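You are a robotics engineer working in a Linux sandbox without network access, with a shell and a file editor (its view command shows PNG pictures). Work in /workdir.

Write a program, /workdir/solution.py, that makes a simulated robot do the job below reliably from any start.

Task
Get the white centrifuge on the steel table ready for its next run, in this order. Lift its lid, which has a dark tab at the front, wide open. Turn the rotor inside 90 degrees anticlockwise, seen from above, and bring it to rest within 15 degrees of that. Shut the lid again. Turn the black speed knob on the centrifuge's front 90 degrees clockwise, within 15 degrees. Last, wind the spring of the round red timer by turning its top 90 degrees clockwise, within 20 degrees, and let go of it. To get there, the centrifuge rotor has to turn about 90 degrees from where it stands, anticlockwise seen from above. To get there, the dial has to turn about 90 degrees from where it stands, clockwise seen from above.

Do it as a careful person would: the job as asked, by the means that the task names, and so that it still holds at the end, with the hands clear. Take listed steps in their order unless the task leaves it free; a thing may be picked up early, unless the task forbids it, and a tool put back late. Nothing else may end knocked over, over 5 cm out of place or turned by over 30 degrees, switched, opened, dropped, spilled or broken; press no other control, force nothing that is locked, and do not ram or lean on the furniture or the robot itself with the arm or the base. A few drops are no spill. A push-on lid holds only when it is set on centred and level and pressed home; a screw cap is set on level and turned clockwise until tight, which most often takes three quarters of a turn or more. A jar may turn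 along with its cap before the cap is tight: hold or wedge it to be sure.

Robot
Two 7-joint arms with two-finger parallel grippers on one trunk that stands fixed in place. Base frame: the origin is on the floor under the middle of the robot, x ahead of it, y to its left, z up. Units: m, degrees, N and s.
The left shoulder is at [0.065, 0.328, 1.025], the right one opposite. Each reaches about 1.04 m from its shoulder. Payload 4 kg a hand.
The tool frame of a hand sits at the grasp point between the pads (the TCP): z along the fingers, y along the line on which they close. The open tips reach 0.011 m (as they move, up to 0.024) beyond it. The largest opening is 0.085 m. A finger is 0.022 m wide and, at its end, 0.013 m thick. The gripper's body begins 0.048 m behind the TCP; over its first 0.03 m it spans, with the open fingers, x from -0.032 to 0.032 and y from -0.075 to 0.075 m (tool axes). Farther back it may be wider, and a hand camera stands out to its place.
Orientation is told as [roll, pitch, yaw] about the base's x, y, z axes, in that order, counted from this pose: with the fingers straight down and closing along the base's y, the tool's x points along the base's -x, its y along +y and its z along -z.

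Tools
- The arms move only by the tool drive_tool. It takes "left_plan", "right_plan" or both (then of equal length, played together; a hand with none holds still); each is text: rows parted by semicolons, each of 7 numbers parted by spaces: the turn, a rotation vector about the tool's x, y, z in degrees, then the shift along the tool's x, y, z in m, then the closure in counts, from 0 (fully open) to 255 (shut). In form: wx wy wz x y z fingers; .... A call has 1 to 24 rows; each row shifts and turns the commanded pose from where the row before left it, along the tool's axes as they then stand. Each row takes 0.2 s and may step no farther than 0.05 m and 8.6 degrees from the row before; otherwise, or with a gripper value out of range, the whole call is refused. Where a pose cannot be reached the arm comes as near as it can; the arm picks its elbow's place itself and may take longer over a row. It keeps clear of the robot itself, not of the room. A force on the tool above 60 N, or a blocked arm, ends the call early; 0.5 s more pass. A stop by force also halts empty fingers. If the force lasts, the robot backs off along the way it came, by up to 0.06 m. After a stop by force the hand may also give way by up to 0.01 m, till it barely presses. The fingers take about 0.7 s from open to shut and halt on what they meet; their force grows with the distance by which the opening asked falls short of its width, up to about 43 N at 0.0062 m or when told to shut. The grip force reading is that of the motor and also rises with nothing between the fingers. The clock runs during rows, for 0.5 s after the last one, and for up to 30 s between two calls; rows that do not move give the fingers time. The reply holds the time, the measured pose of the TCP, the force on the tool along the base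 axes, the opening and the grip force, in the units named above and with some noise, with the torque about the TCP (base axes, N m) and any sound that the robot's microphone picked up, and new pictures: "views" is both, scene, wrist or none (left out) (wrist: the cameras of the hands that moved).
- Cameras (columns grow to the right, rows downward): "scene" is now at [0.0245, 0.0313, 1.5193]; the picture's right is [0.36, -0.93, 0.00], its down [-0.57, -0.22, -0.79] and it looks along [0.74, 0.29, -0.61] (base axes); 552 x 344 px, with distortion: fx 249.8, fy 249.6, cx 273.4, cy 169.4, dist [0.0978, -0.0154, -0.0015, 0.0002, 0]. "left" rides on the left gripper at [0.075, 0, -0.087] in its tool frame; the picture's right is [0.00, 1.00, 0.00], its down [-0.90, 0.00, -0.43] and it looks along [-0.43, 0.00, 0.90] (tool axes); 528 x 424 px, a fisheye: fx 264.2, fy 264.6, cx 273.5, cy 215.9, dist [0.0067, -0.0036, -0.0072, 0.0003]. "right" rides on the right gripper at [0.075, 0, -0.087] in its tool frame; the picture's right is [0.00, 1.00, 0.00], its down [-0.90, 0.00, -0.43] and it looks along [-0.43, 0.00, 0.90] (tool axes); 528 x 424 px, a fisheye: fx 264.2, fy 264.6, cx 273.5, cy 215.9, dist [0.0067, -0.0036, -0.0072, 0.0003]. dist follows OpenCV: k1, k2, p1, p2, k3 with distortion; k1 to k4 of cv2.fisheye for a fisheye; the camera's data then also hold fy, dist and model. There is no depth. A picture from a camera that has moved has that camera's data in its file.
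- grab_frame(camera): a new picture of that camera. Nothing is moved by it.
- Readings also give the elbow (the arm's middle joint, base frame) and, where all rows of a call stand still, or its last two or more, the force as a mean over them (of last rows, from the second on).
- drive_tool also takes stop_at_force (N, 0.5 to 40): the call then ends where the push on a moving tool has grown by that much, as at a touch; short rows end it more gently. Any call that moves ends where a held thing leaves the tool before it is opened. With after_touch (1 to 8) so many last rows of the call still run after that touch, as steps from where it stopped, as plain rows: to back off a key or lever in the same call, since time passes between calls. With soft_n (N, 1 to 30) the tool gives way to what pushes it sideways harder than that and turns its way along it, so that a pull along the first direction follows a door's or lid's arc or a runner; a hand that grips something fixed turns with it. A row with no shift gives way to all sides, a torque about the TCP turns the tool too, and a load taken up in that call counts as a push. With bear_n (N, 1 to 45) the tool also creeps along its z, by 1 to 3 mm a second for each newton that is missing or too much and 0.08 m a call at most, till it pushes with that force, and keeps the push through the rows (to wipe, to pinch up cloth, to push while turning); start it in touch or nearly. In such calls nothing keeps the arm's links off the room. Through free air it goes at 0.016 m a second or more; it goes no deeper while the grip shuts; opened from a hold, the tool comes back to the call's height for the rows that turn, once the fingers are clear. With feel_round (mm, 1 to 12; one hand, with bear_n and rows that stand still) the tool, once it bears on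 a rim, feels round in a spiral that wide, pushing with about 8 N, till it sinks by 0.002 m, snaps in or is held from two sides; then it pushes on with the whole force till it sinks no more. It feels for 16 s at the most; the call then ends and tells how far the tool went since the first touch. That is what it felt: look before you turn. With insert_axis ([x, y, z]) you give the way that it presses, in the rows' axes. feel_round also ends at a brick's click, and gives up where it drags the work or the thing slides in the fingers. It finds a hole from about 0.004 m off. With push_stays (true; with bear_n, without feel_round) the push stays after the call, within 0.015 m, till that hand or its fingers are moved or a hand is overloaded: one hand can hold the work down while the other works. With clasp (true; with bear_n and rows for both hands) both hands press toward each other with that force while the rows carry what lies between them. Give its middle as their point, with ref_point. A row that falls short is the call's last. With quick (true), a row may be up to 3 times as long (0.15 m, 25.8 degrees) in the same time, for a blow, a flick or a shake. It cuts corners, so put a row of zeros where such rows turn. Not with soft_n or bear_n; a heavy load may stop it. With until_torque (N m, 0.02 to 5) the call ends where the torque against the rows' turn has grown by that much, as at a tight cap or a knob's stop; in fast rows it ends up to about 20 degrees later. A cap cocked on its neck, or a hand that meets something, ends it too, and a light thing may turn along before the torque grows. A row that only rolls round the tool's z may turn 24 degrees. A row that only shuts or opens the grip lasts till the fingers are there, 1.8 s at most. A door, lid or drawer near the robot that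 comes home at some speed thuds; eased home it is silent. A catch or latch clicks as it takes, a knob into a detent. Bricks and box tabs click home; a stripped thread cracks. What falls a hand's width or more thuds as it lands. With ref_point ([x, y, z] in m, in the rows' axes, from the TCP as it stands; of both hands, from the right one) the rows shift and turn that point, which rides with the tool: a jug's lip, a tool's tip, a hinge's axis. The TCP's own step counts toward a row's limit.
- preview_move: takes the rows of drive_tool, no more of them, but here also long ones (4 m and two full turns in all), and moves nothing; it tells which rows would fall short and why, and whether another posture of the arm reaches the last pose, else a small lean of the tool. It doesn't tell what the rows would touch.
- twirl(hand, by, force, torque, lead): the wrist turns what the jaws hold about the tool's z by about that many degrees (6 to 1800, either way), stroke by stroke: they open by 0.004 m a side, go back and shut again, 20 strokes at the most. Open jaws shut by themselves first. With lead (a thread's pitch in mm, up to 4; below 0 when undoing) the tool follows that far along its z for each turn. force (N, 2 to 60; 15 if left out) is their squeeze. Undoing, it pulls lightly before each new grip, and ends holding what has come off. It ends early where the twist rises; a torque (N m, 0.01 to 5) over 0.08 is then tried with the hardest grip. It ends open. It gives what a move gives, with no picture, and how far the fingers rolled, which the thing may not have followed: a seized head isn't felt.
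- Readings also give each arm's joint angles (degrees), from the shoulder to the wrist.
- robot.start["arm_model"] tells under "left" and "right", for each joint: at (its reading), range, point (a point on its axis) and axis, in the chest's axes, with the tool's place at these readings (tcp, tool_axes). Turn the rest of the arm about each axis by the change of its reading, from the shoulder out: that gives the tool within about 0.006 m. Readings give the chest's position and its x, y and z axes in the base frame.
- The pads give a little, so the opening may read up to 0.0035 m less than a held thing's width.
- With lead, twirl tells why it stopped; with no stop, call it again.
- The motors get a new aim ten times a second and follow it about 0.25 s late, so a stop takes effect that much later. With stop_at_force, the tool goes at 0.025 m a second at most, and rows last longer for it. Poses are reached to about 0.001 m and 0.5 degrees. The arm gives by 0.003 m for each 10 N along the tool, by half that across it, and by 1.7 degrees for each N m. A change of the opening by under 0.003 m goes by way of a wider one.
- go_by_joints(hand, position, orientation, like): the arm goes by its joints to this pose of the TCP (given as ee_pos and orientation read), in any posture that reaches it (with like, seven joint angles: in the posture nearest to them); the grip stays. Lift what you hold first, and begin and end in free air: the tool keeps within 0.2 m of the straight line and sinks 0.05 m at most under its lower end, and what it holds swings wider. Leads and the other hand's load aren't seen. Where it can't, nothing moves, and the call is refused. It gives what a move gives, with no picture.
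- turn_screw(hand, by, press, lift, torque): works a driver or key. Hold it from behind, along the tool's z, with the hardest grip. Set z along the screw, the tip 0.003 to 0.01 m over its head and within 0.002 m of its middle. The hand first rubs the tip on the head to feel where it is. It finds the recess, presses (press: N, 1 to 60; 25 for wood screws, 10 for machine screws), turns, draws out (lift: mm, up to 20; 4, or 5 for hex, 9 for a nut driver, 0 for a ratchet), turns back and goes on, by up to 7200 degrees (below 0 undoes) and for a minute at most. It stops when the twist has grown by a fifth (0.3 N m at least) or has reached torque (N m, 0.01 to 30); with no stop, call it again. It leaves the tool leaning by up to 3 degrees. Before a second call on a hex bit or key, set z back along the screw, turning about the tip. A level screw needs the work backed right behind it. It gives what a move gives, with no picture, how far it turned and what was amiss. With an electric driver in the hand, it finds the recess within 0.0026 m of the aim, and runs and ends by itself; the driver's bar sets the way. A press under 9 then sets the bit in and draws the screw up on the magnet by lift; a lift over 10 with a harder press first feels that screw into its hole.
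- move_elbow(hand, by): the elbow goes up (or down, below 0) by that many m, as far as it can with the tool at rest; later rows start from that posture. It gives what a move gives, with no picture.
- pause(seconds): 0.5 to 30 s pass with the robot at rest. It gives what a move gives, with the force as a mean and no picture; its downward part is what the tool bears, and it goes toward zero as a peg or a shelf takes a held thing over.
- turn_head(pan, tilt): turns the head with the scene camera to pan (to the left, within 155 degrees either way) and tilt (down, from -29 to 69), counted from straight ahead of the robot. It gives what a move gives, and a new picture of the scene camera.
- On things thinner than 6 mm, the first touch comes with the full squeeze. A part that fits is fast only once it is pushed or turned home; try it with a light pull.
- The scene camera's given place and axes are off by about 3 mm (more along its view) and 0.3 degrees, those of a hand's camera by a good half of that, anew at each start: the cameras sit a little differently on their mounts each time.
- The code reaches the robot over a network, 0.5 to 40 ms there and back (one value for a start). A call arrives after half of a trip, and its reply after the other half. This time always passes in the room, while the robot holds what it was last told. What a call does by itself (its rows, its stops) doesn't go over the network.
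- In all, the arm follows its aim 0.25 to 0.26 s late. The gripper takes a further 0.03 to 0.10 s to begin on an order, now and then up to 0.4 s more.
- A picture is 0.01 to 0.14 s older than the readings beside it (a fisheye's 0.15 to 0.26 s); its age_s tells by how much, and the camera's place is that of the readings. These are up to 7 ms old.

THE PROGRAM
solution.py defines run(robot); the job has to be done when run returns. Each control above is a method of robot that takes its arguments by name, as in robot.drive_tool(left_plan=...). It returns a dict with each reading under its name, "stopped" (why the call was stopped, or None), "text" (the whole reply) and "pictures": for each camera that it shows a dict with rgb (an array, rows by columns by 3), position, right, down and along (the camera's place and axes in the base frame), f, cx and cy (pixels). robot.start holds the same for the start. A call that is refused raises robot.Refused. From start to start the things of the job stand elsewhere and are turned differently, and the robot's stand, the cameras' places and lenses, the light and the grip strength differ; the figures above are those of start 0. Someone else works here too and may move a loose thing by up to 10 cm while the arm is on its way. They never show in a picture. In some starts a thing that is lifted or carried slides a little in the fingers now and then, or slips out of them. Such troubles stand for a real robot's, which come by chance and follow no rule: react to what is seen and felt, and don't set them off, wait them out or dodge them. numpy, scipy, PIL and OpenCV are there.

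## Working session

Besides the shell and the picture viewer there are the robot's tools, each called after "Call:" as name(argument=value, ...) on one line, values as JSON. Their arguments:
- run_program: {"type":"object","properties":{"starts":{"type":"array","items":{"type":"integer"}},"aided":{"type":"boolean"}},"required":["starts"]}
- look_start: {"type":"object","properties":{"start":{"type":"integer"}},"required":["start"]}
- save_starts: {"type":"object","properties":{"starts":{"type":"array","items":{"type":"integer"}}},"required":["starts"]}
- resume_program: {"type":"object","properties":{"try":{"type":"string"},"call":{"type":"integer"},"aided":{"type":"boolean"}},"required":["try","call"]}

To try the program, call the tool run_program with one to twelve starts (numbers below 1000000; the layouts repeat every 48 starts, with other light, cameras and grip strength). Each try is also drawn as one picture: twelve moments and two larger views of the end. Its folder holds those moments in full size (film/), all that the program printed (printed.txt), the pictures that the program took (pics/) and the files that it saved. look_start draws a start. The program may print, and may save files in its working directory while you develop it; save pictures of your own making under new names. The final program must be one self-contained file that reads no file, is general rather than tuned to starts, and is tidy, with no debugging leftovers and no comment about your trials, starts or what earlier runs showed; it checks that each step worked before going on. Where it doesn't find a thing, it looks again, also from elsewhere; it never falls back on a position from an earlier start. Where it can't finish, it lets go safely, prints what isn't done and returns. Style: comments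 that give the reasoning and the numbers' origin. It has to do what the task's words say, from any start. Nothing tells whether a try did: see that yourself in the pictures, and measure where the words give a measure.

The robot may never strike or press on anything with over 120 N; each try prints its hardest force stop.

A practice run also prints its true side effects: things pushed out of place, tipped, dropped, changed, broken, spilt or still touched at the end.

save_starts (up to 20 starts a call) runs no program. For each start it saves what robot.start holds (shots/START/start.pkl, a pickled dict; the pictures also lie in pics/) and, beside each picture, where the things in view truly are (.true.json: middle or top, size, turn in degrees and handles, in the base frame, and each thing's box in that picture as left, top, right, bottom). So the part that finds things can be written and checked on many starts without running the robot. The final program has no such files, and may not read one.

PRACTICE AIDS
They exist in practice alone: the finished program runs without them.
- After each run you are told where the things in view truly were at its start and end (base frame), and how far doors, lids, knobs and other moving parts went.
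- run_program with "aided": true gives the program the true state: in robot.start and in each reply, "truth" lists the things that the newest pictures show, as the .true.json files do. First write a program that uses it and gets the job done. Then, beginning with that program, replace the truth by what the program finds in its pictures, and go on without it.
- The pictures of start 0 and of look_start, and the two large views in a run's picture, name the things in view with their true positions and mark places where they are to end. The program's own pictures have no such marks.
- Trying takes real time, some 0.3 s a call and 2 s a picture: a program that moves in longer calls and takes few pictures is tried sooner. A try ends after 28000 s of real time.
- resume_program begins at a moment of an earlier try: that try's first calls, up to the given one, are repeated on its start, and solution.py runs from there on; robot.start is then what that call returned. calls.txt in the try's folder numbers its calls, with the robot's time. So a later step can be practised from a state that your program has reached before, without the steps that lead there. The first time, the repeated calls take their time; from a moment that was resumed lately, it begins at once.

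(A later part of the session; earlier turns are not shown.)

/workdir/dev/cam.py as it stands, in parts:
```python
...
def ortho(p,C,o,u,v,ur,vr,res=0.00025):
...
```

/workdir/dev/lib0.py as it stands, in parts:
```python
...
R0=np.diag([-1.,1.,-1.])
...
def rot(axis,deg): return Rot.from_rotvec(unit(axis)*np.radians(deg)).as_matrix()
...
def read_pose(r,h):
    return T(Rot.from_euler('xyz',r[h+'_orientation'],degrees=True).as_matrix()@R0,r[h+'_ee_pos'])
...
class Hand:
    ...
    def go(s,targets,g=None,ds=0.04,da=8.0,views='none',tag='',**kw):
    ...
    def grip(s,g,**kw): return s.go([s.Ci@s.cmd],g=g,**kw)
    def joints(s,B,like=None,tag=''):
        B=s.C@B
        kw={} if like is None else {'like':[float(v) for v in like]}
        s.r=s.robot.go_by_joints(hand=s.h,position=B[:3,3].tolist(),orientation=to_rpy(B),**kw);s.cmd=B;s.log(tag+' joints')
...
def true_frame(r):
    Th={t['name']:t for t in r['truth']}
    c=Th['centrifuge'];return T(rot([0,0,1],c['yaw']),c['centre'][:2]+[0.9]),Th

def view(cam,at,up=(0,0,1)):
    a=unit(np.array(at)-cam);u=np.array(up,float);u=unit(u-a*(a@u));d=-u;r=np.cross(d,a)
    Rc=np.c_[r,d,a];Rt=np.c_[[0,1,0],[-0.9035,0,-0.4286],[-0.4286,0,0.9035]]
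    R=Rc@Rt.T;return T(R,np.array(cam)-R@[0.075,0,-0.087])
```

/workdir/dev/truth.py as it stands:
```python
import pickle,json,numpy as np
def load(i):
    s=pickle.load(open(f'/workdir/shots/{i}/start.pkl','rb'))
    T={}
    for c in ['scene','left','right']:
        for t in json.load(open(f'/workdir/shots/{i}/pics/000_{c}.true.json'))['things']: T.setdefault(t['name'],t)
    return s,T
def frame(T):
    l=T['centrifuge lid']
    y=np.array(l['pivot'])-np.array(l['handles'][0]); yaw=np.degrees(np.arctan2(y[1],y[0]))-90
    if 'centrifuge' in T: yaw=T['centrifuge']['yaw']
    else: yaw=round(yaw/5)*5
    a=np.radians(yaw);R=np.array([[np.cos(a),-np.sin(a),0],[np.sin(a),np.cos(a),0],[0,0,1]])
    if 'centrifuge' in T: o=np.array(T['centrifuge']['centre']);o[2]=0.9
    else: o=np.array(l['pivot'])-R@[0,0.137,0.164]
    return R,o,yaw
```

View /tmp/m.png

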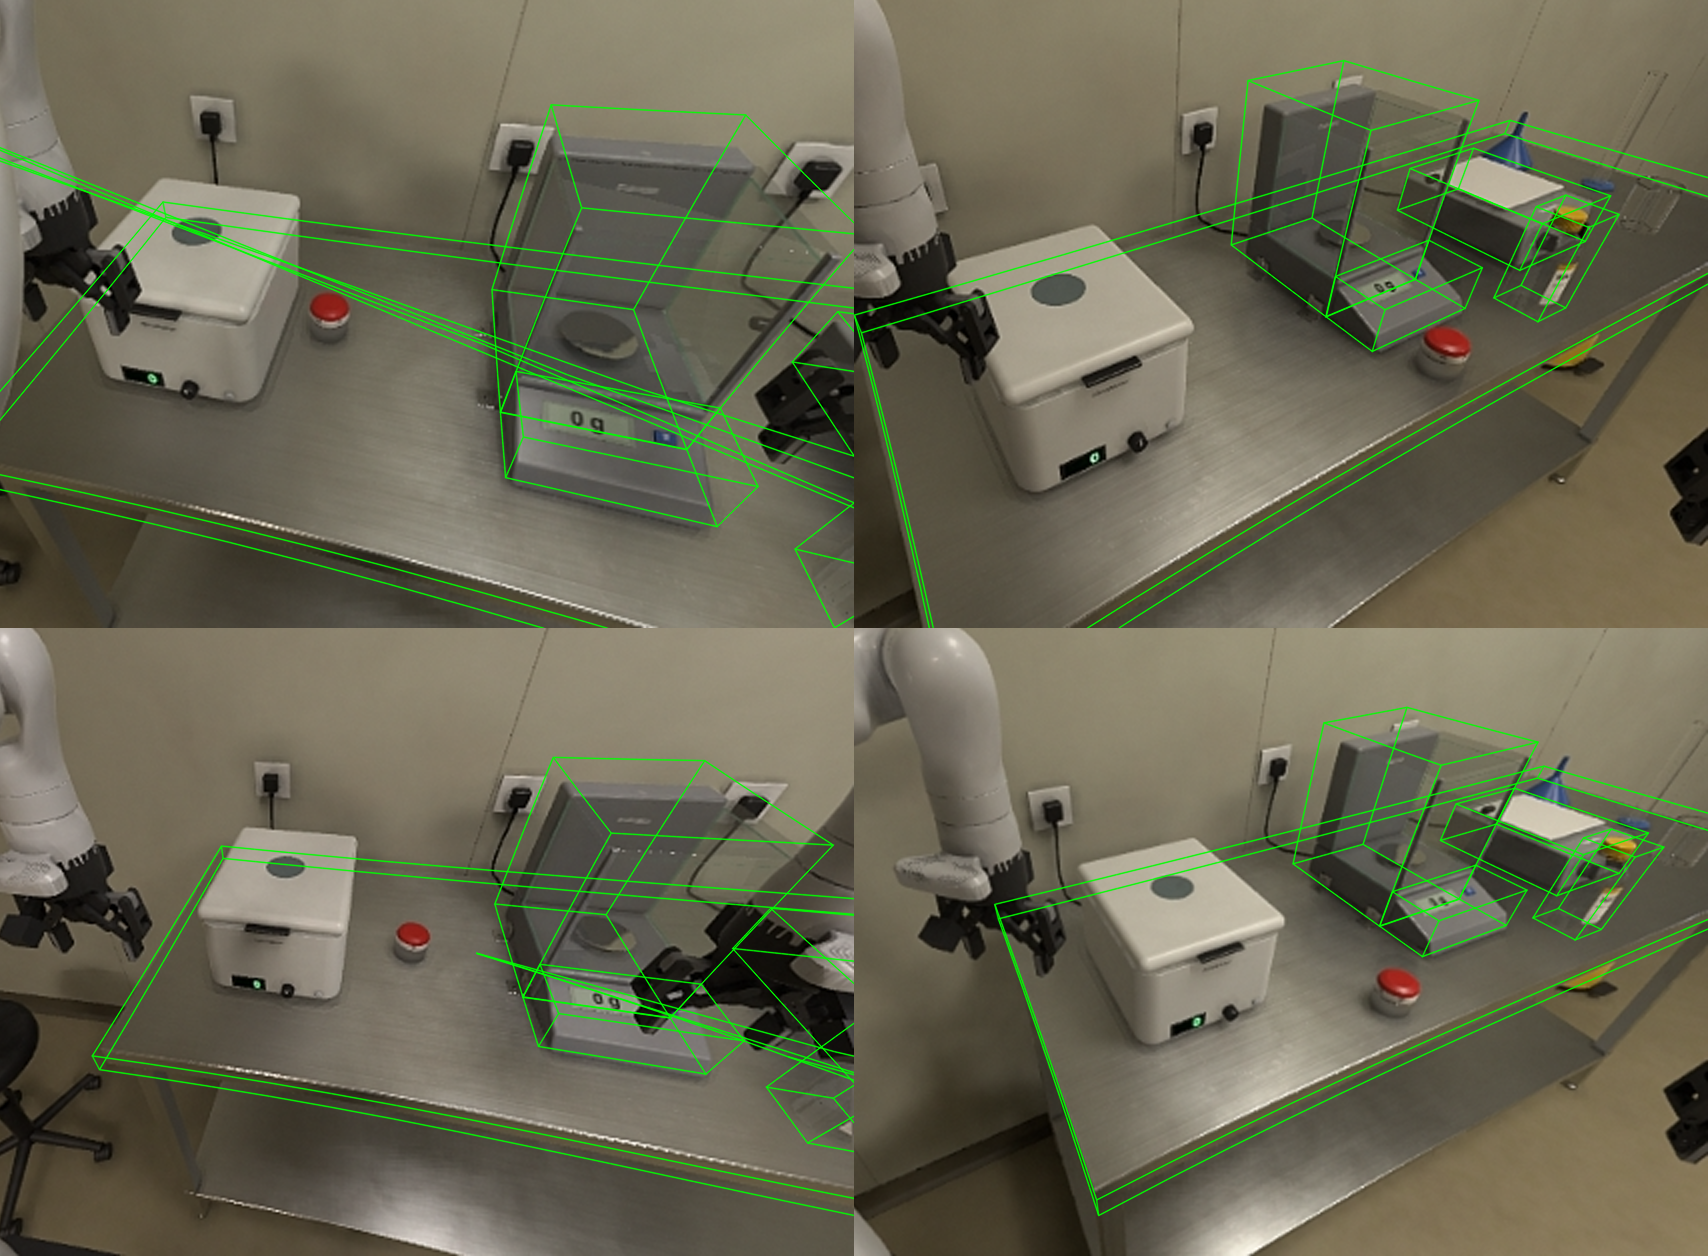

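```bash
cd /workdir; cat > dev/p1_geom.py <<'E'
import itertools

import cv2
import numpy as np
from scipy import ndimage, optimize
from scipy.spatial.transform import Rotation

X, Y, Z = np.eye(3)


class Trouble(Exception):
    """A step that cannot be carried on as planned."""


# ---------------------------------------------------------------- geometry

TOOL_DOWN = np.diag([-1.0, 1.0, -1.0])  # the tool's axes at orientation [0, 0, 0]


def unit(v):
    v = np.asarray(v, float)
    return v / np.linalg.norm(v, axis=-1, keepdims=True)


def pose(axes=np.eye(3), place=(0, 0, 0)):
    m = np.eye(4)
    m[:3, :3], m[:3, 3] = axes, place
    return m


def shift(by):
    return pose(place=by)


def turn(axis, degrees, through=(0, 0, 0)):
    """The turn about an axis through a point, as a 4 x 4 matrix."""
    r = Rotation.from_rotvec(unit(axis) * np.radians(degrees)).as_matrix()
    return pose(r, np.asarray(through) - r @ np.asarray(through, float))


def apply(m, points):
    return np.asarray(points, float) @ m[:3, :3].T + m[:3, 3]


def tool_pose(place, fingers, camera_side):
    """The tool with its z along `fingers` and its x (the camera's side) toward `camera_side`."""
    z = unit(fingers)
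    x = unit(camera_side - z * (z @ camera_side))
    return pose(np.column_stack([x, np.cross(z, x), z]), place)


def steps(a, b, metres, degrees):
    """Poses on the straight way from a (left out) to b, no farther apart than given."""
    w = Rotation.from_matrix(a[:3, :3].T @ b[:3, :3]).as_rotvec()
    d = b[:3, 3] - a[:3, 3]
    n = max(1, int(np.ceil(max(np.linalg.norm(d) / metres, np.degrees(np.linalg.norm(w)) / degrees) - 1e-6)))
    return [pose(a[:3, :3] @ Rotation.from_rotvec(w * k / n).as_matrix(), a[:3, 3] + d * k / n)
            for k in range(1, n + 1)]


def wrap(angle, period=360.0):
    return (angle + period / 2) % period - period / 2

E
cat > dev/p3_arm.py <<'E'

# ---------------------------------------------------------------- the arms

class Arm:
    """Kinematics of one arm in the base frame, for many joint vectors (radians) at once."""

    def __init__(self, start, side):
        model = start["arm_model"][side]
        chest = pose(np.array(start["chest axes"]).T, start["chest position"])
        self.at = np.radians(model["at"])
        self.low, self.high = np.radians(model["range"]).T
        self.points = apply(chest, model["point"])
        self.axes = unit(model["axis"]) @ chest[:3, :3].T
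        axes = Rotation.from_matrix(np.array(model["tool_axes"]).T).as_matrix()
        self.tool = chest @ pose(axes, model["tcp"])
        self.cross = np.array([np.cross(np.eye(3), a) for a in self.axes])
        self.shoulder = self.points[1]

    def chain(self, q):
        """The joints' points and axes, and the tool's pose."""
        n = len(q)
        r, t = np.tile(np.eye(3), (n, 1, 1)), np.zeros((n, 3))
        points, axes = np.empty((n, 7, 3)), np.empty((n, 7, 3))
        for j, k in enumerate(self.cross):
            points[:, j], axes[:, j] = r @ self.points[j] + t, r @ self.axes[j]
            a = (q[:, j] - self.at[j])[:, None, None]
            r = r @ (np.eye(3) + np.sin(a) * k + (1 - np.cos(a)) * (k @ k))
            t = points[:, j] - r @ self.points[j]
        tool = np.tile(np.eye(4), (n, 1, 1))
        tool[:, :3, :3], tool[:, :3, 3] = r @ self.tool[:3, :3], r @ self.tool[:3, 3] + t
        return points, axes, tool

    def solve(self, q, target, rounds, spare=np.radians(6)):
        """Damped least squares from q to the target poses. Gives the joints and whether they arrive."""
        for k in range(rounds + 1):
            points, axes, tool = self.chain(q)
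            twist = Rotation.from_matrix(target[..., :3, :3] @ tool[:, :3, :3].transpose(0, 2, 1),
                                         ).as_rotvec()
            error = np.hstack([target[..., :3, 3] - tool[:, :3, 3], 0.3 * twist])
            if k == rounds:
                return q, np.linalg.norm(error, axis=1) < 0.002
            jt = np.concatenate([np.cross(axes, tool[:, None, :3, 3] - points), 0.3 * axes], axis=2)
            step = (jt @ np.linalg.solve(jt.transpose(0, 2, 1) @ jt + 2e-4 * np.eye(6), error[..., None]))[..., 0]
            step *= np.minimum(1, 0.5 / (np.abs(step).max(axis=1, keepdims=True) + 1e-9))
            q = np.clip(q + step, self.low + spare, self.high - spare)

    def links(self, points, tool):
        """Balls (centres, radii) over the arm from the middle of the upper arm to the flange."""
        elbow, wrist = points[:, 3], points[:, 5]
        flange = tool[:, :3, 3] - 0.16 * tool[:, :3, 2]
        balls = [(self.shoulder + (elbow - self.shoulder) * s, r) for s, r in
                 ((0.3, 0.06), (0.5, 0.052), (0.7, 0.058), (0.85, 0.066), (1.0, 0.072))]
        balls += [(elbow + (wrist - elbow) * s, r) for s, r in
                  ((0.2, 0.064), (0.4, 0.052), (0.6, 0.048), (0.8, 0.054), (1.0, 0.058))]
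        balls += [(wrist + (flange - wrist) * s, r) for s, r in ((0.33, 0.054), (0.66, 0.046), (1.0, 0.044))]
        return np.stack([b[0] for b in balls], axis=1), np.array([b[1] for b in balls])

E
cat > /tmp/a.py <<'E'
import sys,time; sys.path.insert(0,'/workdir/dev')
exec(open('dev/p1_geom.py').read()+open('dev/p3_arm.py').read())
from truth import *
np.set_printoptions(suppress=True,precision=3,linewidth=200)
s,T=load(10);a=Arm(s,'left')
print(a.chain(np.radians([[-118.4, -16.6, -164.8, 111.9, -18.5, 19.0, 5.6]]))[2][0], [0.3852, -0.0963, 0.9774])
print(Rotation.from_euler('xyz',[8.7, 32.9, 144.4],degrees=True).as_matrix()@TOOL_DOWN)
print(a.chain(np.zeros((1,7))))
print(Arm(s,'right').chain(np.zeros((1,7))))
rng=np.random.default_rng(0);q=rng.uniform(a.low,a.high,(1000,7));t=time.time()
q,ok=a.solve(q,pose(TOOL_DOWN,[0.5,0.1,1.0]),25);print(ok.mean(),time.time()-t)
E
python3 /tmp/a.py
```

```text
[[ 0.683 -0.642  0.349  0.385]
 [-0.489 -0.756 -0.435 -0.096]
 [ 0.543  0.126 -0.83   0.977]
 [ 0.     0.     0.     1.   ]] [0.3852, -0.0963, 0.9774]
[[ 0.683 -0.642  0.349]
 [-0.489 -0.756 -0.436]
 [ 0.543  0.127 -0.83 ]]
(array([[[0.06 , 0.33 , 0.896],
        [0.06 , 0.335, 1.025],
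        [0.06 , 0.342, 1.235],
        [0.06 , 0.335, 1.445],
        [0.06 , 0.329, 1.654],
        [0.06 , 0.329, 1.76 ],
        [0.06 , 0.329, 1.927]]]), array([[[ 0.,  0., -1.],
        [-0.,  1.,  0.],
        [ 0., -0.,  1.],
        [ 0.,  1., -0.],
        [-0.,  0.,  1.],
        [-0.,  1., -0.],
        [ 0.,  0.,  1.]]]), array([[[-1.   ,  0.   ,  0.   ,  0.06 ],
        [-0.   , -1.   ,  0.   ,  0.329],
        [ 0.   ,  0.   ,  1.   ,  2.069],
        [ 0.   ,  0.   ,  0.   ,  1.   ]]]))
(array([[[ 0.06 , -0.33 ,  0.896],
        [ 0.06 , -0.335,  1.025],
        [ 0.06 , -0.342,  1.235],
        [ 0.06 , -0.335,  1.445],
        [ 0.06 , -0.329,  1.654],
        [ 0.06 , -0.329,  1.76 ],
        [ 0.06 , -0.329,  1.927]]]), array([[[ 0.,  0.,  1.],
        [-0.,  1.,  0.],
        [-0., -0., -1.],
        [-0.,  1., -0.],
        [ 0.,  0., -1.],
        [-0.,  1.,  0.],
        [-0.,  0., -1.]]]), array([[[-1.   ,  0.   ,  0.   ,  0.06 ],
        [-0.   , -1.   , -0.   , -0.329],
        [ 0.   , -0.   ,  1.   ,  2.069],
        [ 0.   ,  0.   ,  0.   ,  1.   ]]]))
0.338 0.1710796356201172
```

```bash
cd /workdir; cat > dev/p4_room.py <<'E'
HINGE=np.array([0,0.137,0.164])
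def hand_balls(width):
    b=[]
    for s in (1,-1):
        b+=[(0,s*(width/2+0.007),z,0.012) for z in (0.012,-0.01)]
        b+=[(0,s*(width/4+0.035),-0.04,0.022),(0,s*0.05,-0.07,0.025)]
    b+=[(0,0,z,0.045) for z in (-0.09,-0.12)]
    b+=[(0.085,y,-0.1,0.025) for y in (-0.025,0.025)]
    b=np.array(b);return b[:,:3],b[:,3]

def box_gap(p, low, high):
    d = np.abs(p - (np.add(low, high)) / 2) - np.subtract(high, low) / 2
    return np.linalg.norm(np.maximum(d, 0), axis=-1) + np.minimum(d.max(axis=-1), 0)

BENCH=[([-0.25,-0.30,-0.9],[1.6,0.35,0]),([-2,0.33,-0.9],[3,1,2]),([0.43,-0.06,0],[0.68,0.21,0.32]),([0.44,-0.16,0],[0.665,-0.06,0.085]),([0.73,-0.25,0],[1.6,0.3,0.2]),([-0.12,-0.16,0],[0.12,0.145,0.19])]
class Room:
    def __init__(s,C): s.C=C;s.lid=0
    def gap(s,p):
        p=apply(np.linalg.inv(s.C),p)
        g=[box_gap(p,*b) for b in BENCH]
        g.append(box_gap(apply(turn(X,s.lid,HINGE),p),[-0.12,-0.16,0.164],[0.12,0.14,0.19]))
        return np.min(g,axis=0)
def body_gap(p):
    return np.min([box_gap(p,[-0.15,-0.5,0],[0.16,0.5,0.75]),box_gap(p,[-0.15,-0.07,0],[0.07,0.07,1.58]),box_gap(p,[0.01,0.28,0],[0.11,0.38,1.06]),box_gap(p,[0.01,-0.38,0],[0.11,-0.28,1.06])],axis=0)
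def balls(arm,q,width=0.085):
    pts,ax,tool=arm.chain(q);c,r=arm.links(pts,tool);hc,hr=hand_balls(width)
    return np.concatenate([c,hc@tool[:,:3,:3].transpose(0,2,1)+tool[:,None,:3,3]],1),np.r_[r,hr]
def clear(arm,q,room,other):
    c,r=balls(arm,q);g=(room.gap(c)-r).min(1)
    g=np.minimum(g,(body_gap(c[:,2:])-r[2:]).min(1))
    oc,orr=other
    g=np.minimum(g,(np.linalg.norm(c[:,:,None]-oc,axis=-1)-r[:,None]-orr).min((1,2)))
    return g
def route(q0,q1,free,low,high,rng):
    def edge(a,b):
        n=int(np.abs(b-a).max()/0.05)+2;return free(np.linspace(a,b,n)).all()
    if edge(q0,q1): return [q0,q1]
    trees=[([q0],[-1]),([q1],[-1])]
    def grow(t,q):
        i=int(np.argmin(np.linalg.norm(np.array(t[0])-q,axis=1)));a=t[0][i]
        way=np.linspace(a,q,int(np.abs(q-a).max()/0.05)+2);ok=free(way);n=len(way) if ok.all() else int(np.argmin(ok))
        if n<2: return None,False
        t[0].append(way[n-1] if ok.all() else way[(n)//2]);t[1].append(i);return t[0][-1],ok.all()
    for k in range(600):
        a,b=trees[k%2],trees[1-k%2]
        q,_=grow(a,rng.uniform(low,high))
        if q is not None and grow(b,q)[1]: break
    else: return None
    def back(t):
        i=len(t[0])-1;o=[]
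        while i>=0:o.append(t[0][i]);i=t[1][i]
        return o
    w=back(trees[0])[::-1]+back(trees[1])[1:]
    for k in range(60):
        d=np.r_[0,np.cumsum(np.linalg.norm(np.diff(w,axis=0),axis=1))];s,t=np.sort(rng.uniform(0,d[-1],2))
        a,b=[np.array([np.interp(v,d,c) for c in np.array(w).T]) for v in (s,t)]
        if edge(a,b): w=[x for x,e in zip(w,d) if e<s]+[a,b]+[x for x,e in zip(w,d) if e>t]
    o=[w[0]];i=0
    while i<len(w)-1:
        i=max(j for j in range(i+1,len(w)) if j==i+1 or edge(w[i],w[j]));o.append(w[i])
    return o
def travel(H,B,room,path=(),margin=0.02):
    robot=H.robot;arm=Arm(robot.start,H.h);oh='left' if H.h=='right' else 'right';rng=np.random.default_rng(0)
    r=robot.pause(seconds=0.5)
    oc,orr=balls(Arm(robot.start,oh),np.radians([r[oh+'_joint angles']]));other=(oc[0],orr)
    q0=np.radians(r[H.h+'_joint angles'])
    q,ok=arm.solve(np.vstack([q0,rng.uniform(arm.low,arm.high,(400,7))]),H.C@B,30,np.radians(12));q=q[ok]
    g=clear(arm,q,room,other);qq=q;lim=np.minimum(qq-arm.low,arm.high-qq).min(1)
    for P in path:
        qq,ok=arm.solve(qq,H.C@P,5);lim=np.minimum(lim,np.minimum(qq-arm.low,arm.high-qq).min(1))*ok
    ez=arm.chain(q)[0][:,3,2]
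    cost=np.abs(q-q0).max(1)*0.3+np.linalg.norm(q-q0,axis=1)*0.1-5*np.minimum(lim,0.5)-20*np.minimum(g,0.08)-3*ez
    for i in np.argsort(cost)[:5]:
        m=min(margin,g[i]-0.002,clear(arm,q0[None],room,other)[0]-0.002)
        w=route(q0,q[i],lambda x:clear(arm,x,room,other)>m,arm.low+0.15,arm.high-0.15,rng)
        if w: break
    print('goal',np.degrees(q[i]).round(),'gap',g[i].round(3),'lim',np.degrees(lim[i]).round(),len(w))
    for a,b in zip(w,w[1:]):
        n=int(np.abs(b-a).max()/np.radians(45))+1
        for x in np.linspace(a,b,n+1)[1:]:
            M=arm.chain(x[None])[2][0]
            print('   want',np.degrees(x).round().astype(int).tolist());H.joints(H.Ci@M,like=np.degrees(x))
    H.go(B)
E
cat > dev/e2.py <<'E'
def run(robot):
    C,Th=true_frame(robot.start);room=Room(C)
    I=np.eye(4)
    L=Hand(robot,'left',I);R=Hand(robot,'right',I)
    L.go(T(R0,[0.40,0.35,1.22]))
    travel(R,view([0.40,0.05,1.31],[0.40,0.35,1.30]),room)
    def snap(n):
        R.C=read_pose(L.r,'left');R.snap(name=n);R.C=I
    snap('side0');L.grip(190);L.grip(190);snap('side1')
    L.go(T(rot([0,0,1],90)@R0,[0.40,0.35,1.22]),g=0);snap('front0');L.grip(70);L.grip(70);snap('front1');L.grip(190);L.grip(190);snap('front2');L.grip(255);snap('front3')
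    for g in (0,30,60,90,120,150,180,210,240,255): L.grip(g);L.grip(g,tag=str(g))
    travel(R,view([0.45,-0.2,1.35],[0.0,0.0,1.2],up=(0,0,-1)),room);R.snap(name='body')
    travel(R,view([0.20,-0.65,1.35],[0.0,0.0,1.15]),room);R.snap(name='body2')
E
cat dev/lib0.py dev/p1_geom.py dev/p3_arm.py dev/p4_room.py dev/e2.py > solution.py
```

```text
(no output)
```

Call:
run_program(starts=[29], aided=true)

```text
start 29: the program crashed; ended at 12 s after 7 calls; force stops 0; side effects: none; picture: runs/006_start29/film.png
truly, at the start (base frame, m): centrifuge lid middle [0.699, 0.1, 1.076], turned to -0.0 degrees (shut 0.0, open 100.0); centrifuge speed knob middle [0.551, 0.07, 0.932], turned to 0.0 degrees (shut 0.0, open 270.0); dial middle [0.855, -0.11, 0.948], turned to 0.0 degrees (shut 0.0, open 355.0); lab balance tare button middle [0.601, -0.51, 0.961], slid to -0.0 (shut 0.0, open 0.002); bottle cap middle [0.5, -0.67, 1.069], turned -90.0 degrees; balance pan middle [0.721, -0.45, 0.993], turned -90.0 degrees; waste bottle middle [0.5, -0.67, 0.988], turned -90.0 degrees; lab balance side door middle [0.72, -0.551, 1.092], slid to 0.0 (shut 0.0, open 0.108); centrifuge power button middle [0.557, 0.016, 0.926], slid to -0.0 (shut 0.0, open 0.002); centrifuge middle [0.702, 0.1, 0.98], turned -90.0 degrees
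truly, at the end (base frame, m): centrifuge lid middle [0.699, 0.1, 1.076], turned to -0.0 degrees (shut 0.0, open 100.0); centrifuge speed knob middle [0.551, 0.07, 0.932], turned to 0.0 degrees (shut 0.0, open 270.0); dial middle [0.855, -0.11, 0.948], turned to 0.0 degrees (shut 0.0, open 355.0); centrifuge middle [0.702, 0.1, 0.98], turned -90.0 degrees; centrifuge power button middle [0.557, 0.016, 0.926], slid to -0.0 (shut 0.0, open 0.002); lab timer middle [0.855, -0.11, 0.917], turned 157.0 degrees
truly, parts that move: centrifuge lid turns from 0 (shut) to 100 (open) degrees: -0 at the start, -0 to -0 on the way, -0 at the end; centrifuge speed knob turns from 0 (shut) to 270 (open) degrees: 0 at the start, 0 to 0 on the way, 0 at the end; dial turns from 0 (shut) to 355 (open) degrees: 0 at the start, 0 to 0 on the way, 0 at the end; lab balance tare button slides from 0 (shut) to 2 (open) mm: -0 at the start, -0 to -0 on the way, -0 at the end; lab balance side door slides from 0 (shut) to 108 (open) mm: 0 at the start, 0 to 0 on the way, 0 at the end; centrifuge power button slides from 0 (shut) to 2 (open) mm: -0 at the start, -0 to -0 on the way, -0 at the end
-1.1  0.   1.5] [-0.1  0.   0. ] F [0.5 0.1 0. ] M [-0.05  0.   -0.03] w 0.0851 0.1 q [-129, -17, -95, 67, -18, 110, -152]  [] {'e lid': -0.0, ' knob': 0.0, 'dial': 0.0, 'utton': -0.0}
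goal [  4.  35. -39. 112.  59. -74. -21.] gap 0.1 lim 33.0 3
   want [-91, -16, -72, 93, -11, 72, -125]
 joints t4.4 p [ 0.444  -0.3545  1.1436] err [-0.1 -0.6 -0.2] [-0.1 -0.1  0. ] F [-0.9  0.1 -0.7] M [0.01 0.   0.  ] w 0.0852 0.1 q [-91, -16, -72, 93, -12, 72, -124]  [] {'e lid': -0.0, ' knob': 0.0, 'dial': 0.0, 'utton': -0.0}
   want [-71, -10, -69, 97, -1, 49, -103]
 joints t6.3 p [ 0.5298 -0.3186  1.1805] err [-0.  -0.9  0.3] [-0.   0.  -0.1] F [-0.2 -0.1  0.8] M [ 0.01 -0.03  0.01] w 0.0852 0.1 q [-71, -10, -68, 97, 0, 48, -103]  [] {'e lid': -0.0, ' knob': 0.0, 'dial': 0.0, 'utton': -0.0}
   want [-46, 5, -59, 102, 19, 8, -76]
 joints t9.1 p [ 0.6518 -0.2231  1.2537] err [-0.2  0.1  0.3] [0.1 0.1 0.2] F [-0.5  0.4 -0.2] M [0.   0.03 0.02] w 0.0852 0.1 q [-45, 5, -57, 102, 18, 8, -74]  [] {'e lid': -0.0, ' knob': 0.0, 'dial': 0.0, 'utton': -0.0}
   want [-21, 20, -49, 107, 39, -33, -48]
 joints t11.8 p [ 0.6246 -0.0022  1.2855] err [0.5 0.2 0.4] [0. 0. 0.] F [-0.2 -0.2  1.3] M [-0.03 -0.01  0.05] w 0.0852 0.0 q [-22, 20, -50, 106, 39, -33, -48]  [] {'e lid': -0.0, ' knob': 0.0, 'dial': 0.0, 'utton': -0.0}
   want [4, 35, -39, 112, 59, -74, -21]
Traceback (most recent call last):
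  File "solution.py", line 275, in run
    travel(R,view([0.40,0.05,1.31],[0.40,0.35,1.30]),room)
    ~~~~~~^^^^^^^^^^^^^^^^^^^^^^^^^^^^^^^^^^^^^^^^^^^^^^^^
  File "solution.py", line 268, in travel
    print('   want',np.degrees(x).round().astype(int).tolist());H.joints(H.Ci@M,like=np.degrees(x))
                                                                ~~~~~~~~^^^^^^^^^^^^^^^^^^^^^^^^^^^
  File "solution.py", line 52, in joints
    s.r=s.robot.go_by_joints(hand=s.h,position=B[:3,3].tolist(),orientation=to_rpy(B),**kw);s.cmd=B;s.log(tag+' joints')
        ~~~~~~~~~~~~~~~~~~~~^^^^^^^^^^^^^^^^^^^^^^^^^^^^^^^^^^^^^^^^^^^^^^^^^^^^^^^^^^^^^^^
Refused: it found no way there; nothing moved
```

```bash
cd /workdir; python3 - <<'E'
s=open('dev/p4_room.py').read()
s=s.replace("""            print('   want',np.degrees(x).round().astype(int).tolist());H.joints(H.Ci@M,like=np.degrees(x))
""","""            print('   want',np.degrees(x).round().astype(int).tolist())
            try: H.joints(H.Ci@M,like=np.degrees(x))
            except robot.Refused as e:
                print('REFUSED',e);H.go([H.Ci@m for m in arm.chain(np.linspace(np.radians(H.r[H.h+'_joint angles']),x,8)[1:])[2]])
""")
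open('dev/p4_room.py','w').write(s)
E
cat dev/lib0.py dev/p1_geom.py dev/p3_arm.py dev/p4_room.py dev/e2.py > solution.py
```

```text
(no output)
```

Call:
run_program(starts=[29])

```text
start 29: the program crashed; ended at 0 s after 0 calls; force stops 0; side effects: none; picture: runs/007_start29/film.png
truly, at the start (base frame, m): centrifuge lid middle [0.699, 0.1, 1.076], turned to -0.0 degrees (shut 0.0, open 100.0); centrifuge speed knob middle [0.551, 0.07, 0.932], turned to 0.0 degrees (shut 0.0, open 270.0); dial middle [0.855, -0.11, 0.948], turned to 0.0 degrees (shut 0.0, open 355.0); lab balance tare button middle [0.601, -0.51, 0.961], slid to -0.0 (shut 0.0, open 0.002); bottle cap middle [0.5, -0.67, 1.069], turned -90.0 degrees; balance pan middle [0.721, -0.45, 0.993], turned -90.0 degrees; waste bottle middle [0.5, -0.67, 0.988], turned -90.0 degrees; lab balance side door middle [0.72, -0.551, 1.092], slid to 0.0 (shut 0.0, open 0.108); centrifuge power button middle [0.557, 0.016, 0.926], slid to -0.0 (shut 0.0, open 0.002); centrifuge middle [0.702, 0.1, 0.98], turned -90.0 degrees
truly, at the end (base frame, m): centrifuge lid middle [0.699, 0.1, 1.076], turned to -0.0 degrees (shut 0.0, open 100.0); centrifuge speed knob middle [0.551, 0.07, 0.932], turned to 0.0 degrees (shut 0.0, open 270.0); dial middle [0.855, -0.11, 0.948], turned to 0.0 degrees (shut 0.0, open 355.0); lab balance tare button middle [0.601, -0.51, 0.961], slid to -0.0 (shut 0.0, open 0.002); bottle cap middle [0.5, -0.67, 1.069], turned -90.0 degrees; balance pan middle [0.721, -0.45, 0.993], turned -90.0 degrees; waste bottle middle [0.5, -0.67, 0.988], turned -90.0 degrees; lab balance side door middle [0.72, -0.551, 1.092], slid to 0.0 (shut 0.0, open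 0.108); centrifuge power button middle [0.557, 0.016, 0.926], slid to -0.0 (shut 0.0, open 0.002); centrifuge middle [0.702, 0.1, 0.98], turned -90.0 degrees
truly, parts that move: centrifuge lid turns from 0 (shut) to 100 (open) degrees: -0 at the start, -0 to -0 on the way, -0 at the end; centrifuge speed knob turns from 0 (shut) to 270 (open) degrees: 0 at the start, 0 to 0 on the way, 0 at the end; dial turns from 0 (shut) to 355 (open) degrees: 0 at the start, 0 to 0 on the way, 0 at the end; lab balance tare button slides from 0 (shut) to 2 (open) mm: -0 at the start, -0 to -0 on the way, -0 at the end; lab balance side door slides from 0 (shut) to 108 (open) mm: 0 at the start, 0 to 0 on the way, 0 at the end; centrifuge power button slides from 0 (shut) to 2 (open) mm: -0 at the start, -0 to -0 on the way, -0 at the end
Traceback (most recent call last):
  File "solution.py", line 274, in run
    C,Th=true_frame(robot.start);room=Room(C)
         ~~~~~~~~~~^^^^^^^^^^^^^
  File "solution.py", line 60, in true_frame
    Th={t['name']:t for t in r['truth']}
                             ~^^^^^^^^^
KeyError: 'truth'
```

Call:
run_program(starts=[29], aided=true)

```text
start 29: the program crashed; ended at 42 s after 44 calls; force stops 0; side effects: none; picture: runs/008_start29/film.png
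truly, at the start (base frame, m): centrifuge lid middle [0.699, 0.1, 1.076], turned to -0.0 degrees (shut 0.0, open 100.0); centrifuge speed knob middle [0.551, 0.07, 0.932], turned to 0.0 degrees (shut 0.0, open 270.0); dial middle [0.855, -0.11, 0.948], turned to 0.0 degrees (shut 0.0, open 355.0); lab balance tare button middle [0.601, -0.51, 0.961], slid to -0.0 (shut 0.0, open 0.002); bottle cap middle [0.5, -0.67, 1.069], turned -90.0 degrees; balance pan middle [0.721, -0.45, 0.993], turned -90.0 degrees; waste bottle middle [0.5, -0.67, 0.988], turned -90.0 degrees; lab balance side door middle [0.72, -0.551, 1.092], slid to 0.0 (shut 0.0, open 0.108); centrifuge power button middle [0.557, 0.016, 0.926], slid to -0.0 (shut 0.0, open 0.002); centrifuge middle [0.702, 0.1, 0.98], turned -90.0 degrees
truly, at the end (base frame, m): centrifuge lid middle [0.699, 0.1, 1.076], turned to -0.0 degrees (shut 0.0, open 100.0); centrifuge speed knob middle [0.551, 0.07, 0.932], turned to 0.0 degrees (shut 0.0, open 270.0); dial middle [0.855, -0.11, 0.948], turned to 0.0 degrees (shut 0.0, open 355.0); centrifuge power button middle [0.557, 0.016, 0.926], slid to -0.0 (shut 0.0, open 0.002); centrifuge middle [0.702, 0.1, 0.98], turned -90.0 degrees
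truly, parts that move: centrifuge lid turns from 0 (shut) to 100 (open) degrees: -0 at the start, -0 to -0 on the way, -0 at the end; centrifuge speed knob turns from 0 (shut) to 270 (open) degrees: 0 at the start, 0 to 0 on the way, 0 at the end; dial turns from 0 (shut) to 355 (open) degrees: 0 at the start, 0 to 0 on the way, 0 at the end; lab balance tare button slides from 0 (shut) to 2 (open) mm: -0 at the start, -0 to -0 on the way, -0 at the end; lab balance side door slides from 0 (shut) to 108 (open) mm: 0 at the start, 0 to 0 on the way, 0 at the end; centrifuge power button slides from 0 (shut) to 2 (open) mm: -0 at the start, -0 to -0 on the way, -0 at the end
0}
 t35.2 p [0.3992 0.3503 1.219 ] err [ 0.  -0.2 -0.1] [-0. -0.  0.] F [0.  0.1 0.3] M [ 0.03 -0.01 -0.01] w 0.0252 0.1 q [-130, -30, -72, 68, -32, 117, -175]  [] {'e lid': -0.0, ' knob': 0.0, 'dial': 0.0, 'utton': -0.0}
180 t35.9 p [0.3992 0.3503 1.219 ] err [ 0.  -0.2 -0.1] [-0. -0.  0.] F [ 0.3 -0.7  0. ] M [-0.02 -0.02 -0.04] w 0.0252 0.1 q [-130, -30, -72, 68, -32, 117, -175]  [] {'e lid': -0.0, ' knob': 0.0, 'dial': 0.0, 'utton': -0.0}
 t36.8 p [0.3992 0.3503 1.219 ] err [ 0.  -0.2 -0.1] [-0. -0.  0.] F [ 0.   0.5 -0.4] M [-0.01 -0.01 -0.02] w 0.0152 0.0 q [-130, -30, -72, 68, -32, 117, -175]  [] {'e lid': -0.0, ' knob': 0.0, 'dial': 0.0, 'utton': -0.0}
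210 t37.5 p [0.3992 0.3503 1.219 ] err [ 0.  -0.2 -0.1] [-0. -0.  0.] F [-0.1  0.3 -0.1] M [-0.02  0.01  0.04] w 0.0152 0.0 q [-130, -30, -72, 68, -32, 117, -175]  [] {'e lid': -0.0, ' knob': 0.0, 'dial': 0.0, 'utton': -0.0}
 t38.5 p [0.3992 0.3503 1.219 ] err [ 0.  -0.2 -0.1] [-0. -0.  0.] F [ 0.6 -0.3 -0.1] M [-0.04 -0.01 -0.03] w 0.0049 0.2 q [-130, -30, -72, 68, -32, 117, -175]  [] {'e lid': -0.0, ' knob': 0.0, 'dial': 0.0, 'utton': -0.0}
240 t39.2 p [0.3992 0.3503 1.219 ] err [ 0.  -0.2 -0.1] [-0. -0.  0.] F [-1.  -0.1 -0.6] M [ 0.   -0.01 -0.03] w 0.0049 0.1 q [-130, -30, -72, 68, -32, 117, -175]  [] {'e lid': -0.0, ' knob': 0.0, 'dial': 0.0, 'utton': -0.0}
 t40.1 p [0.3992 0.3503 1.219 ] err [ 0.  -0.2 -0.1] [-0. -0.  0.] F [-0.6 -0.2  0.7] M [ 0.02  0.03 -0.02] w 0.0 34.9 q [-130, -30, -72, 68, -32, 117, -175]  [] {'e lid': -0.0, ' knob': 0.0, 'dial': 0.0, 'utton': -0.0}
255 t40.8 p [0.3992 0.3503 1.219 ] err [ 0.  -0.2 -0.1] [-0. -0.  0.] F [-0.8 -0.7  0. ] M [-0.04 -0.01 -0.01] w 0.0 35.2 q [-130, -30, -72, 68, -32, 117, -175]  [] {'e lid': -0.0, ' knob': 0.0, 'dial': 0.0, 'utton': -0.0}
Traceback (most recent call last):
  File "solution.py", line 284, in run
    travel(R,view([0.45,-0.2,1.35],[0.0,0.0,1.2],up=(0,0,-1)),room);R.snap(name='body')
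    ~~~~~~^^^^^^^^^^^^^^^^^^^^^^^^^^^^^^^^^^^^^^^^^^^^^^^^^^^^^^^^^
  File "solution.py", line 263, in travel
    print('goal',np.degrees(q[i]).round(),'gap',g[i].round(3),'lim',np.degrees(lim[i]).round(),len(w))
                              ^
UnboundLocalError: cannot access local variable 'i' where it is not associated with a value
```

```bash
cd /workdir; cut -c1-170 runs/008_start29/printed.txt | sed -n '11,17p'; grep -E '^[0-9]+ t' runs/008_start29/printed.txt | sed -E 's/ t.* w / /; s/ q.*//' | tr '\n' ';'; cat > /tmp/a.py <<'E'
import sys; sys.path.insert(0,'/workdir/dev')
from cam import *
d='runs/008_start29/'
ims=[]
for n in ('side0','side1'):
    p,C,_=L(d+n+'.pkl');ims.append(ortho(p,C,[0,0,0],[-1,0,0],[0,0,-1],[-0.13,0.13],[-0.035,0.235],0.0005))
for n in ('front0','front1','front2','front3'):
    p,C,_=L(d+n+'.pkl');ims.append(ortho(p,C,[0,0,0],[0,1,0],[0,0,-1],[-0.13,0.13],[-0.035,0.235],0.0005))
cv2.imwrite('/tmp/m.png',np.vstack([np.hstack(ims[:3]),np.hstack(ims[3:])]))
E
python3 /tmp/a.py
```

```text
   want [4, 35, -39, 112, 59, -74, -21]
REFUSED it found no way there; nothing moved
 t14.8 p [0.3997 0.159  1.2769] err [-0.3 -0.7  1. ] [-0.   0.1  0.1] F [-0.6  0.4  0.1] M [ 0.01  0.02 -0.04] w 0.0852 0.0 q [-4, 39, -52, 111, 61, -66, -16]  [] {'e lid
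 t15.5 p [0.4006 0.1583 1.2768] err [ 0.6 -1.4  0.9] [0.1 0.1 0.1] F [ 0.3  0.2 -0.4] M [-0.01 -0.02  0.01] w 0.0852 0.1 q [-4, 40, -52, 111, 61, -66, -17]  [] {'e lid': 
  snap side0 {'e lid': -0.0, ' knob': 0.0, 'dial': 0.0, 'utton': -0.0}
 t16.8 p [0.3991 0.35   1.2213] err [-0.9  0.   1.3] [0. 0. 0.] F [ 0.  -0.3  0.2] M [ 0.04 -0.01  0.03] w 0.0218 0.1 q [-129, -18, -95, 67, -19, 110, -152]  [] {'e lid':
 t17.6 p [0.3991 0.35   1.2213] err [-0.9  0.   1.3] [0. 0. 0.] F [ 0.4 -0.4  0. ] M [-0.03 -0.01 -0.01] w 0.0218 0.1 q [-129, -18, -95, 67, -19, 110, -152]  [] {'e lid':
0 0.085 0.1;30 0.0751 0.0;60 0.0652 0.2;90 0.0552 0.1;120 0.0453 0.0;150 0.0353 0.1;180 0.0252 0.1;210 0.0152 0.0;240 0.0049 0.1;255 0.0 35.2;
```

View /tmp/m.png

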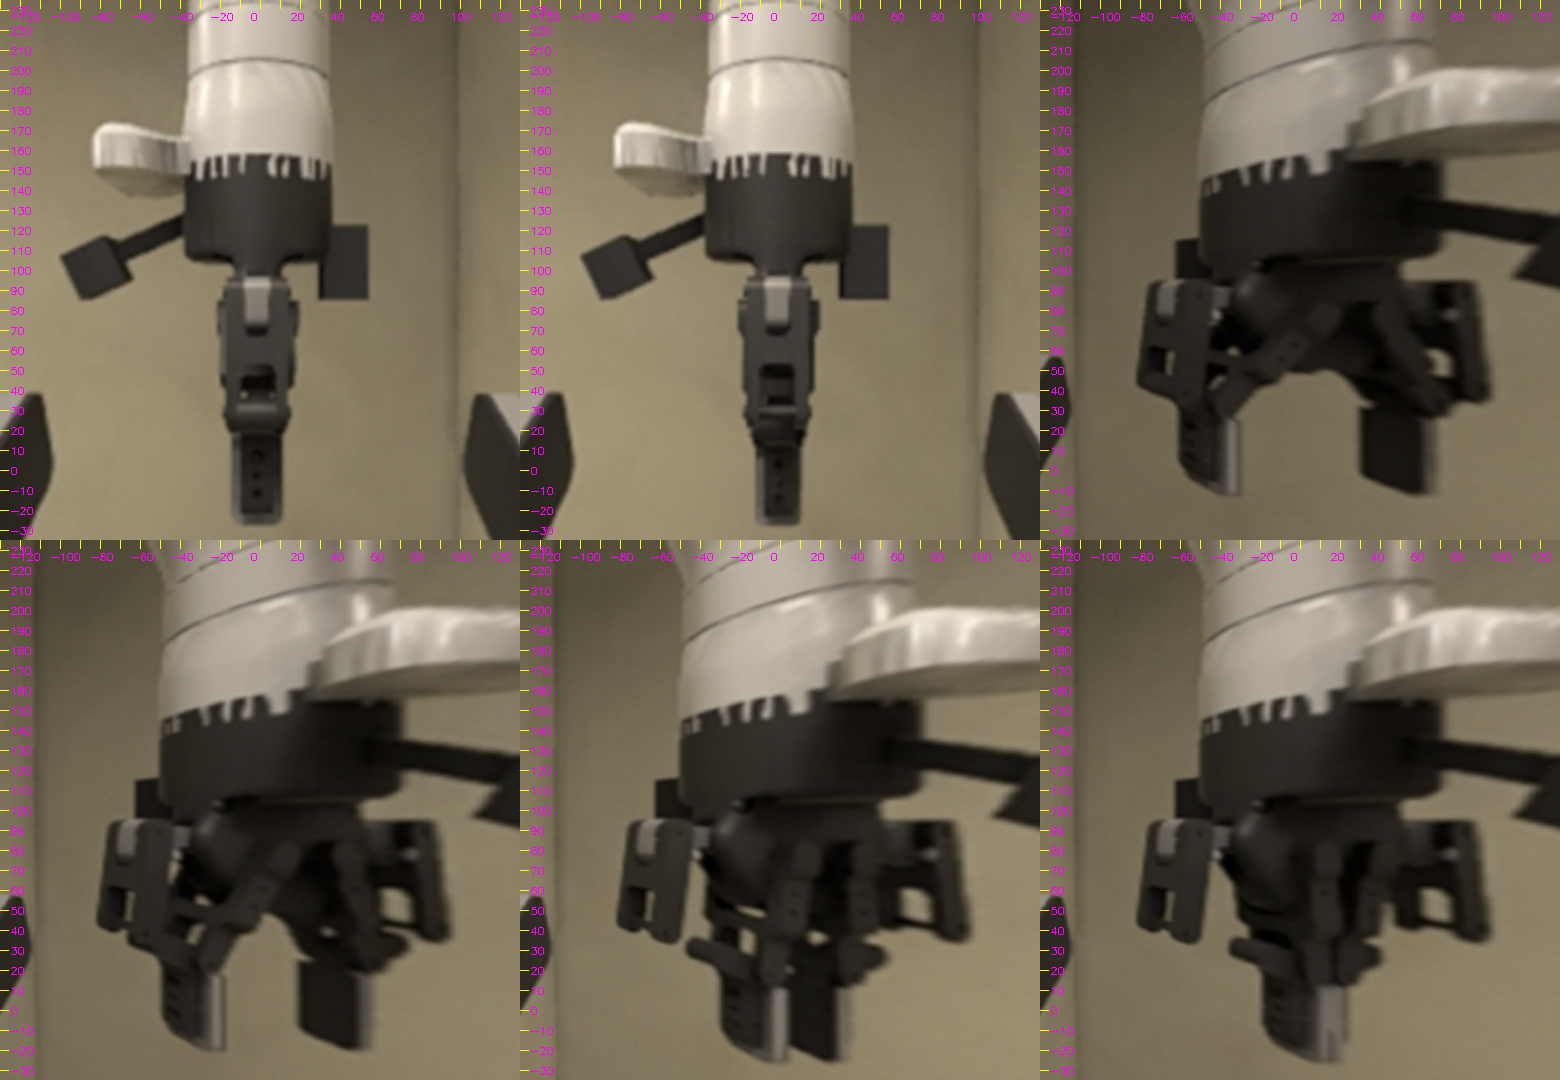

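```bash
cd /workdir; cat > dev/e3.py <<'E'
def run(robot):
    C,Th=true_frame(robot.start);room=Room(C)
    L=Hand(robot,'left',C)
    def hook(th,pitch,under=0.0,back=0.0):
        tip=apply(turn(X,-th,HINGE),[0,-0.149-back,0.168-under])
        M=tool_pose([0,0,0],[0,np.cos(np.radians(pitch)),np.sin(np.radians(pitch))],Z)
        M[:3,3]=tip-M[:3,:3]@[0.011,0,0.024];return M
    travel(L,hook(0,0,0.006,0.05),room,[hook(t,0) for t in range(0,101,10)])
    L.grip(245);L.grip(245)
    L.go(hook(0,0,0.006),ds=0.01)
    for th in (0,1,2,4,8,14,20): L.go([hook(th,0)]*3,ds=0.01,tag='th%d'%th)
    L.snap(name='l20')
    L.go([hook(20,0,0.02)]*3,ds=0.005,tag='down');L.snap(name='l20b')
    for th in (20,30,40,50,60): L.go([hook(th-5,0),hook(th,0),hook(th,0),hook(th,0)],ds=0.01,tag='th%d'%th)
    L.go([hook(60,0,0.02)]*3,ds=0.005,tag='down');L.snap(name='l60')
    for th in (70,80,85,90,95,98): L.go([hook(th-5,0),hook(th,0),hook(th,0),hook(th,0)],ds=0.01,tag='th%d'%th)
    L.go([hook(98,0,0.1)]*3,ds=0.02,tag='back');L.snap(name='l100')
    L.go(view([0,-0.2,0.42],[0,0.05,0.25]));L.snap(name='r1')
    L.go(view([0,-0.10,0.36],[0,0.0,0.12],up=(0,1,0)));L.snap(name='r2')
    L.go(view([0,-0.02,0.33],[0,0.0,0.12],up=(0,1,0)));L.snap(name='r3')
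    L.go(view([0,-0.16,0.27],[0,0.0,0.12],up=(0,1,0)));L.snap(name='r4')
E
cat dev/lib0.py dev/p1_geom.py dev/p3_arm.py dev/p4_room.py dev/e3.py > solution.py
```

```text
(no output)
```

Call:
run_program(starts=[17], aided=true)

```text
start 17: the program crashed; ended at 1 s after 1 calls; force stops 0; side effects: none; picture: runs/009_start17/film.png
truly, at the start (base frame, m): centrifuge lid middle [0.649, 0.15, 1.076], turned to -0.0 degrees (shut 0.0, open 100.0); centrifuge speed knob middle [0.501, 0.12, 0.932], turned to 0.0 degrees (shut 0.0, open 270.0); dial middle [0.666, -0.096, 0.948], turned to 0.0 degrees (shut 0.0, open 355.0); lab balance tare button middle [0.551, -0.46, 0.961], slid to -0.0 (shut 0.0, open 0.002); bottle cap middle [0.45, -0.62, 1.069], turned -90.0 degrees; balance pan middle [0.671, -0.4, 0.993], turned -90.0 degrees; waste bottle middle [0.45, -0.62, 0.988], turned -90.0 degrees; lab balance side door middle [0.67, -0.501, 1.092], slid to 0.0 (shut 0.0, open 0.108); centrifuge power button middle [0.507, 0.066, 0.926], slid to -0.0 (shut 0.0, open 0.002); centrifuge middle [0.652, 0.15, 0.98], turned -90.0 degrees; lab timer middle [0.666, -0.096, 0.917], turned 29.0 degrees
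truly, at the end (base frame, m): centrifuge lid middle [0.649, 0.15, 1.076], turned to -0.0 degrees (shut 0.0, open 100.0); centrifuge speed knob middle [0.501, 0.12, 0.932], turned to 0.0 degrees (shut 0.0, open 270.0); dial middle [0.666, -0.096, 0.948], turned to 0.0 degrees (shut 0.0, open 355.0); lab balance tare button middle [0.551, -0.46, 0.961], slid to -0.0 (shut 0.0, open 0.002); bottle cap middle [0.45, -0.62, 1.069], turned -90.0 degrees; balance pan middle [0.671, -0.4, 0.993], turned -90.0 degrees; waste bottle middle [0.45, -0.62, 0.988], turned -90.0 degrees; lab balance side door middle [0.67, -0.501, 1.092], slid to 0.0 (shut 0.0, open 0.108); centrifuge power button middle [0.507, 0.066, 0.926], slid to -0.0 (shut 0.0, open 0.002); centrifuge middle [0.652, 0.15, 0.98], turned -90.0 degrees; lab timer middle [0.666, -0.096, 0.917], turned 29.0 degrees
truly, parts that move: centrifuge lid turns from 0 (shut) to 100 (open) degrees: -0 at the start, -0 to -0 on the way, -0 at the end; centrifuge speed knob turns from 0 (shut) to 270 (open) degrees: 0 at the start, 0 to 0 on the way, 0 at the end; dial turns from 0 (shut) to 355 (open) degrees: 0 at the start, 0 to 0 on the way, 0 at the end; lab balance tare button slides from 0 (shut) to 2 (open) mm: -0 at the start, -0 to -0 on the way, -0 at the end; lab balance side door slides from 0 (shut) to 108 (open) mm: 0 at the start, 0 to 0 on the way, 0 at the end; centrifuge power button slides from 0 (shut) to 2 (open) mm: -0 at the start, -0 to -0 on the way, -0 at the end
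Traceback (most recent call last):
  File "solution.py", line 280, in run
    travel(L,hook(0,0,0.006,0.05),room,[hook(t,0) for t in range(0,101,10)])
    ~~~~~~^^^^^^^^^^^^^^^^^^^^^^^^^^^^^^^^^^^^^^^^^^^^^^^^^^^^^^^^^^^^^^^^^^
  File "solution.py", line 263, in travel
    print('goal',np.degrees(q[i]).round(),'gap',g[i].round(3),'lim',np.degrees(lim[i]).round(),len(w))
                              ^
UnboundLocalError: cannot access local variable 'i' where it is not associated with a value
```

```bash
cd /workdir; sed -i "s/Hand(robot,'left',C)/Hand(robot,'right',C)/" dev/e3.py; cat dev/lib0.py dev/p1_geom.py dev/p3_arm.py dev/p4_room.py dev/e3.py > solution.py
```

```text
(no output)
```

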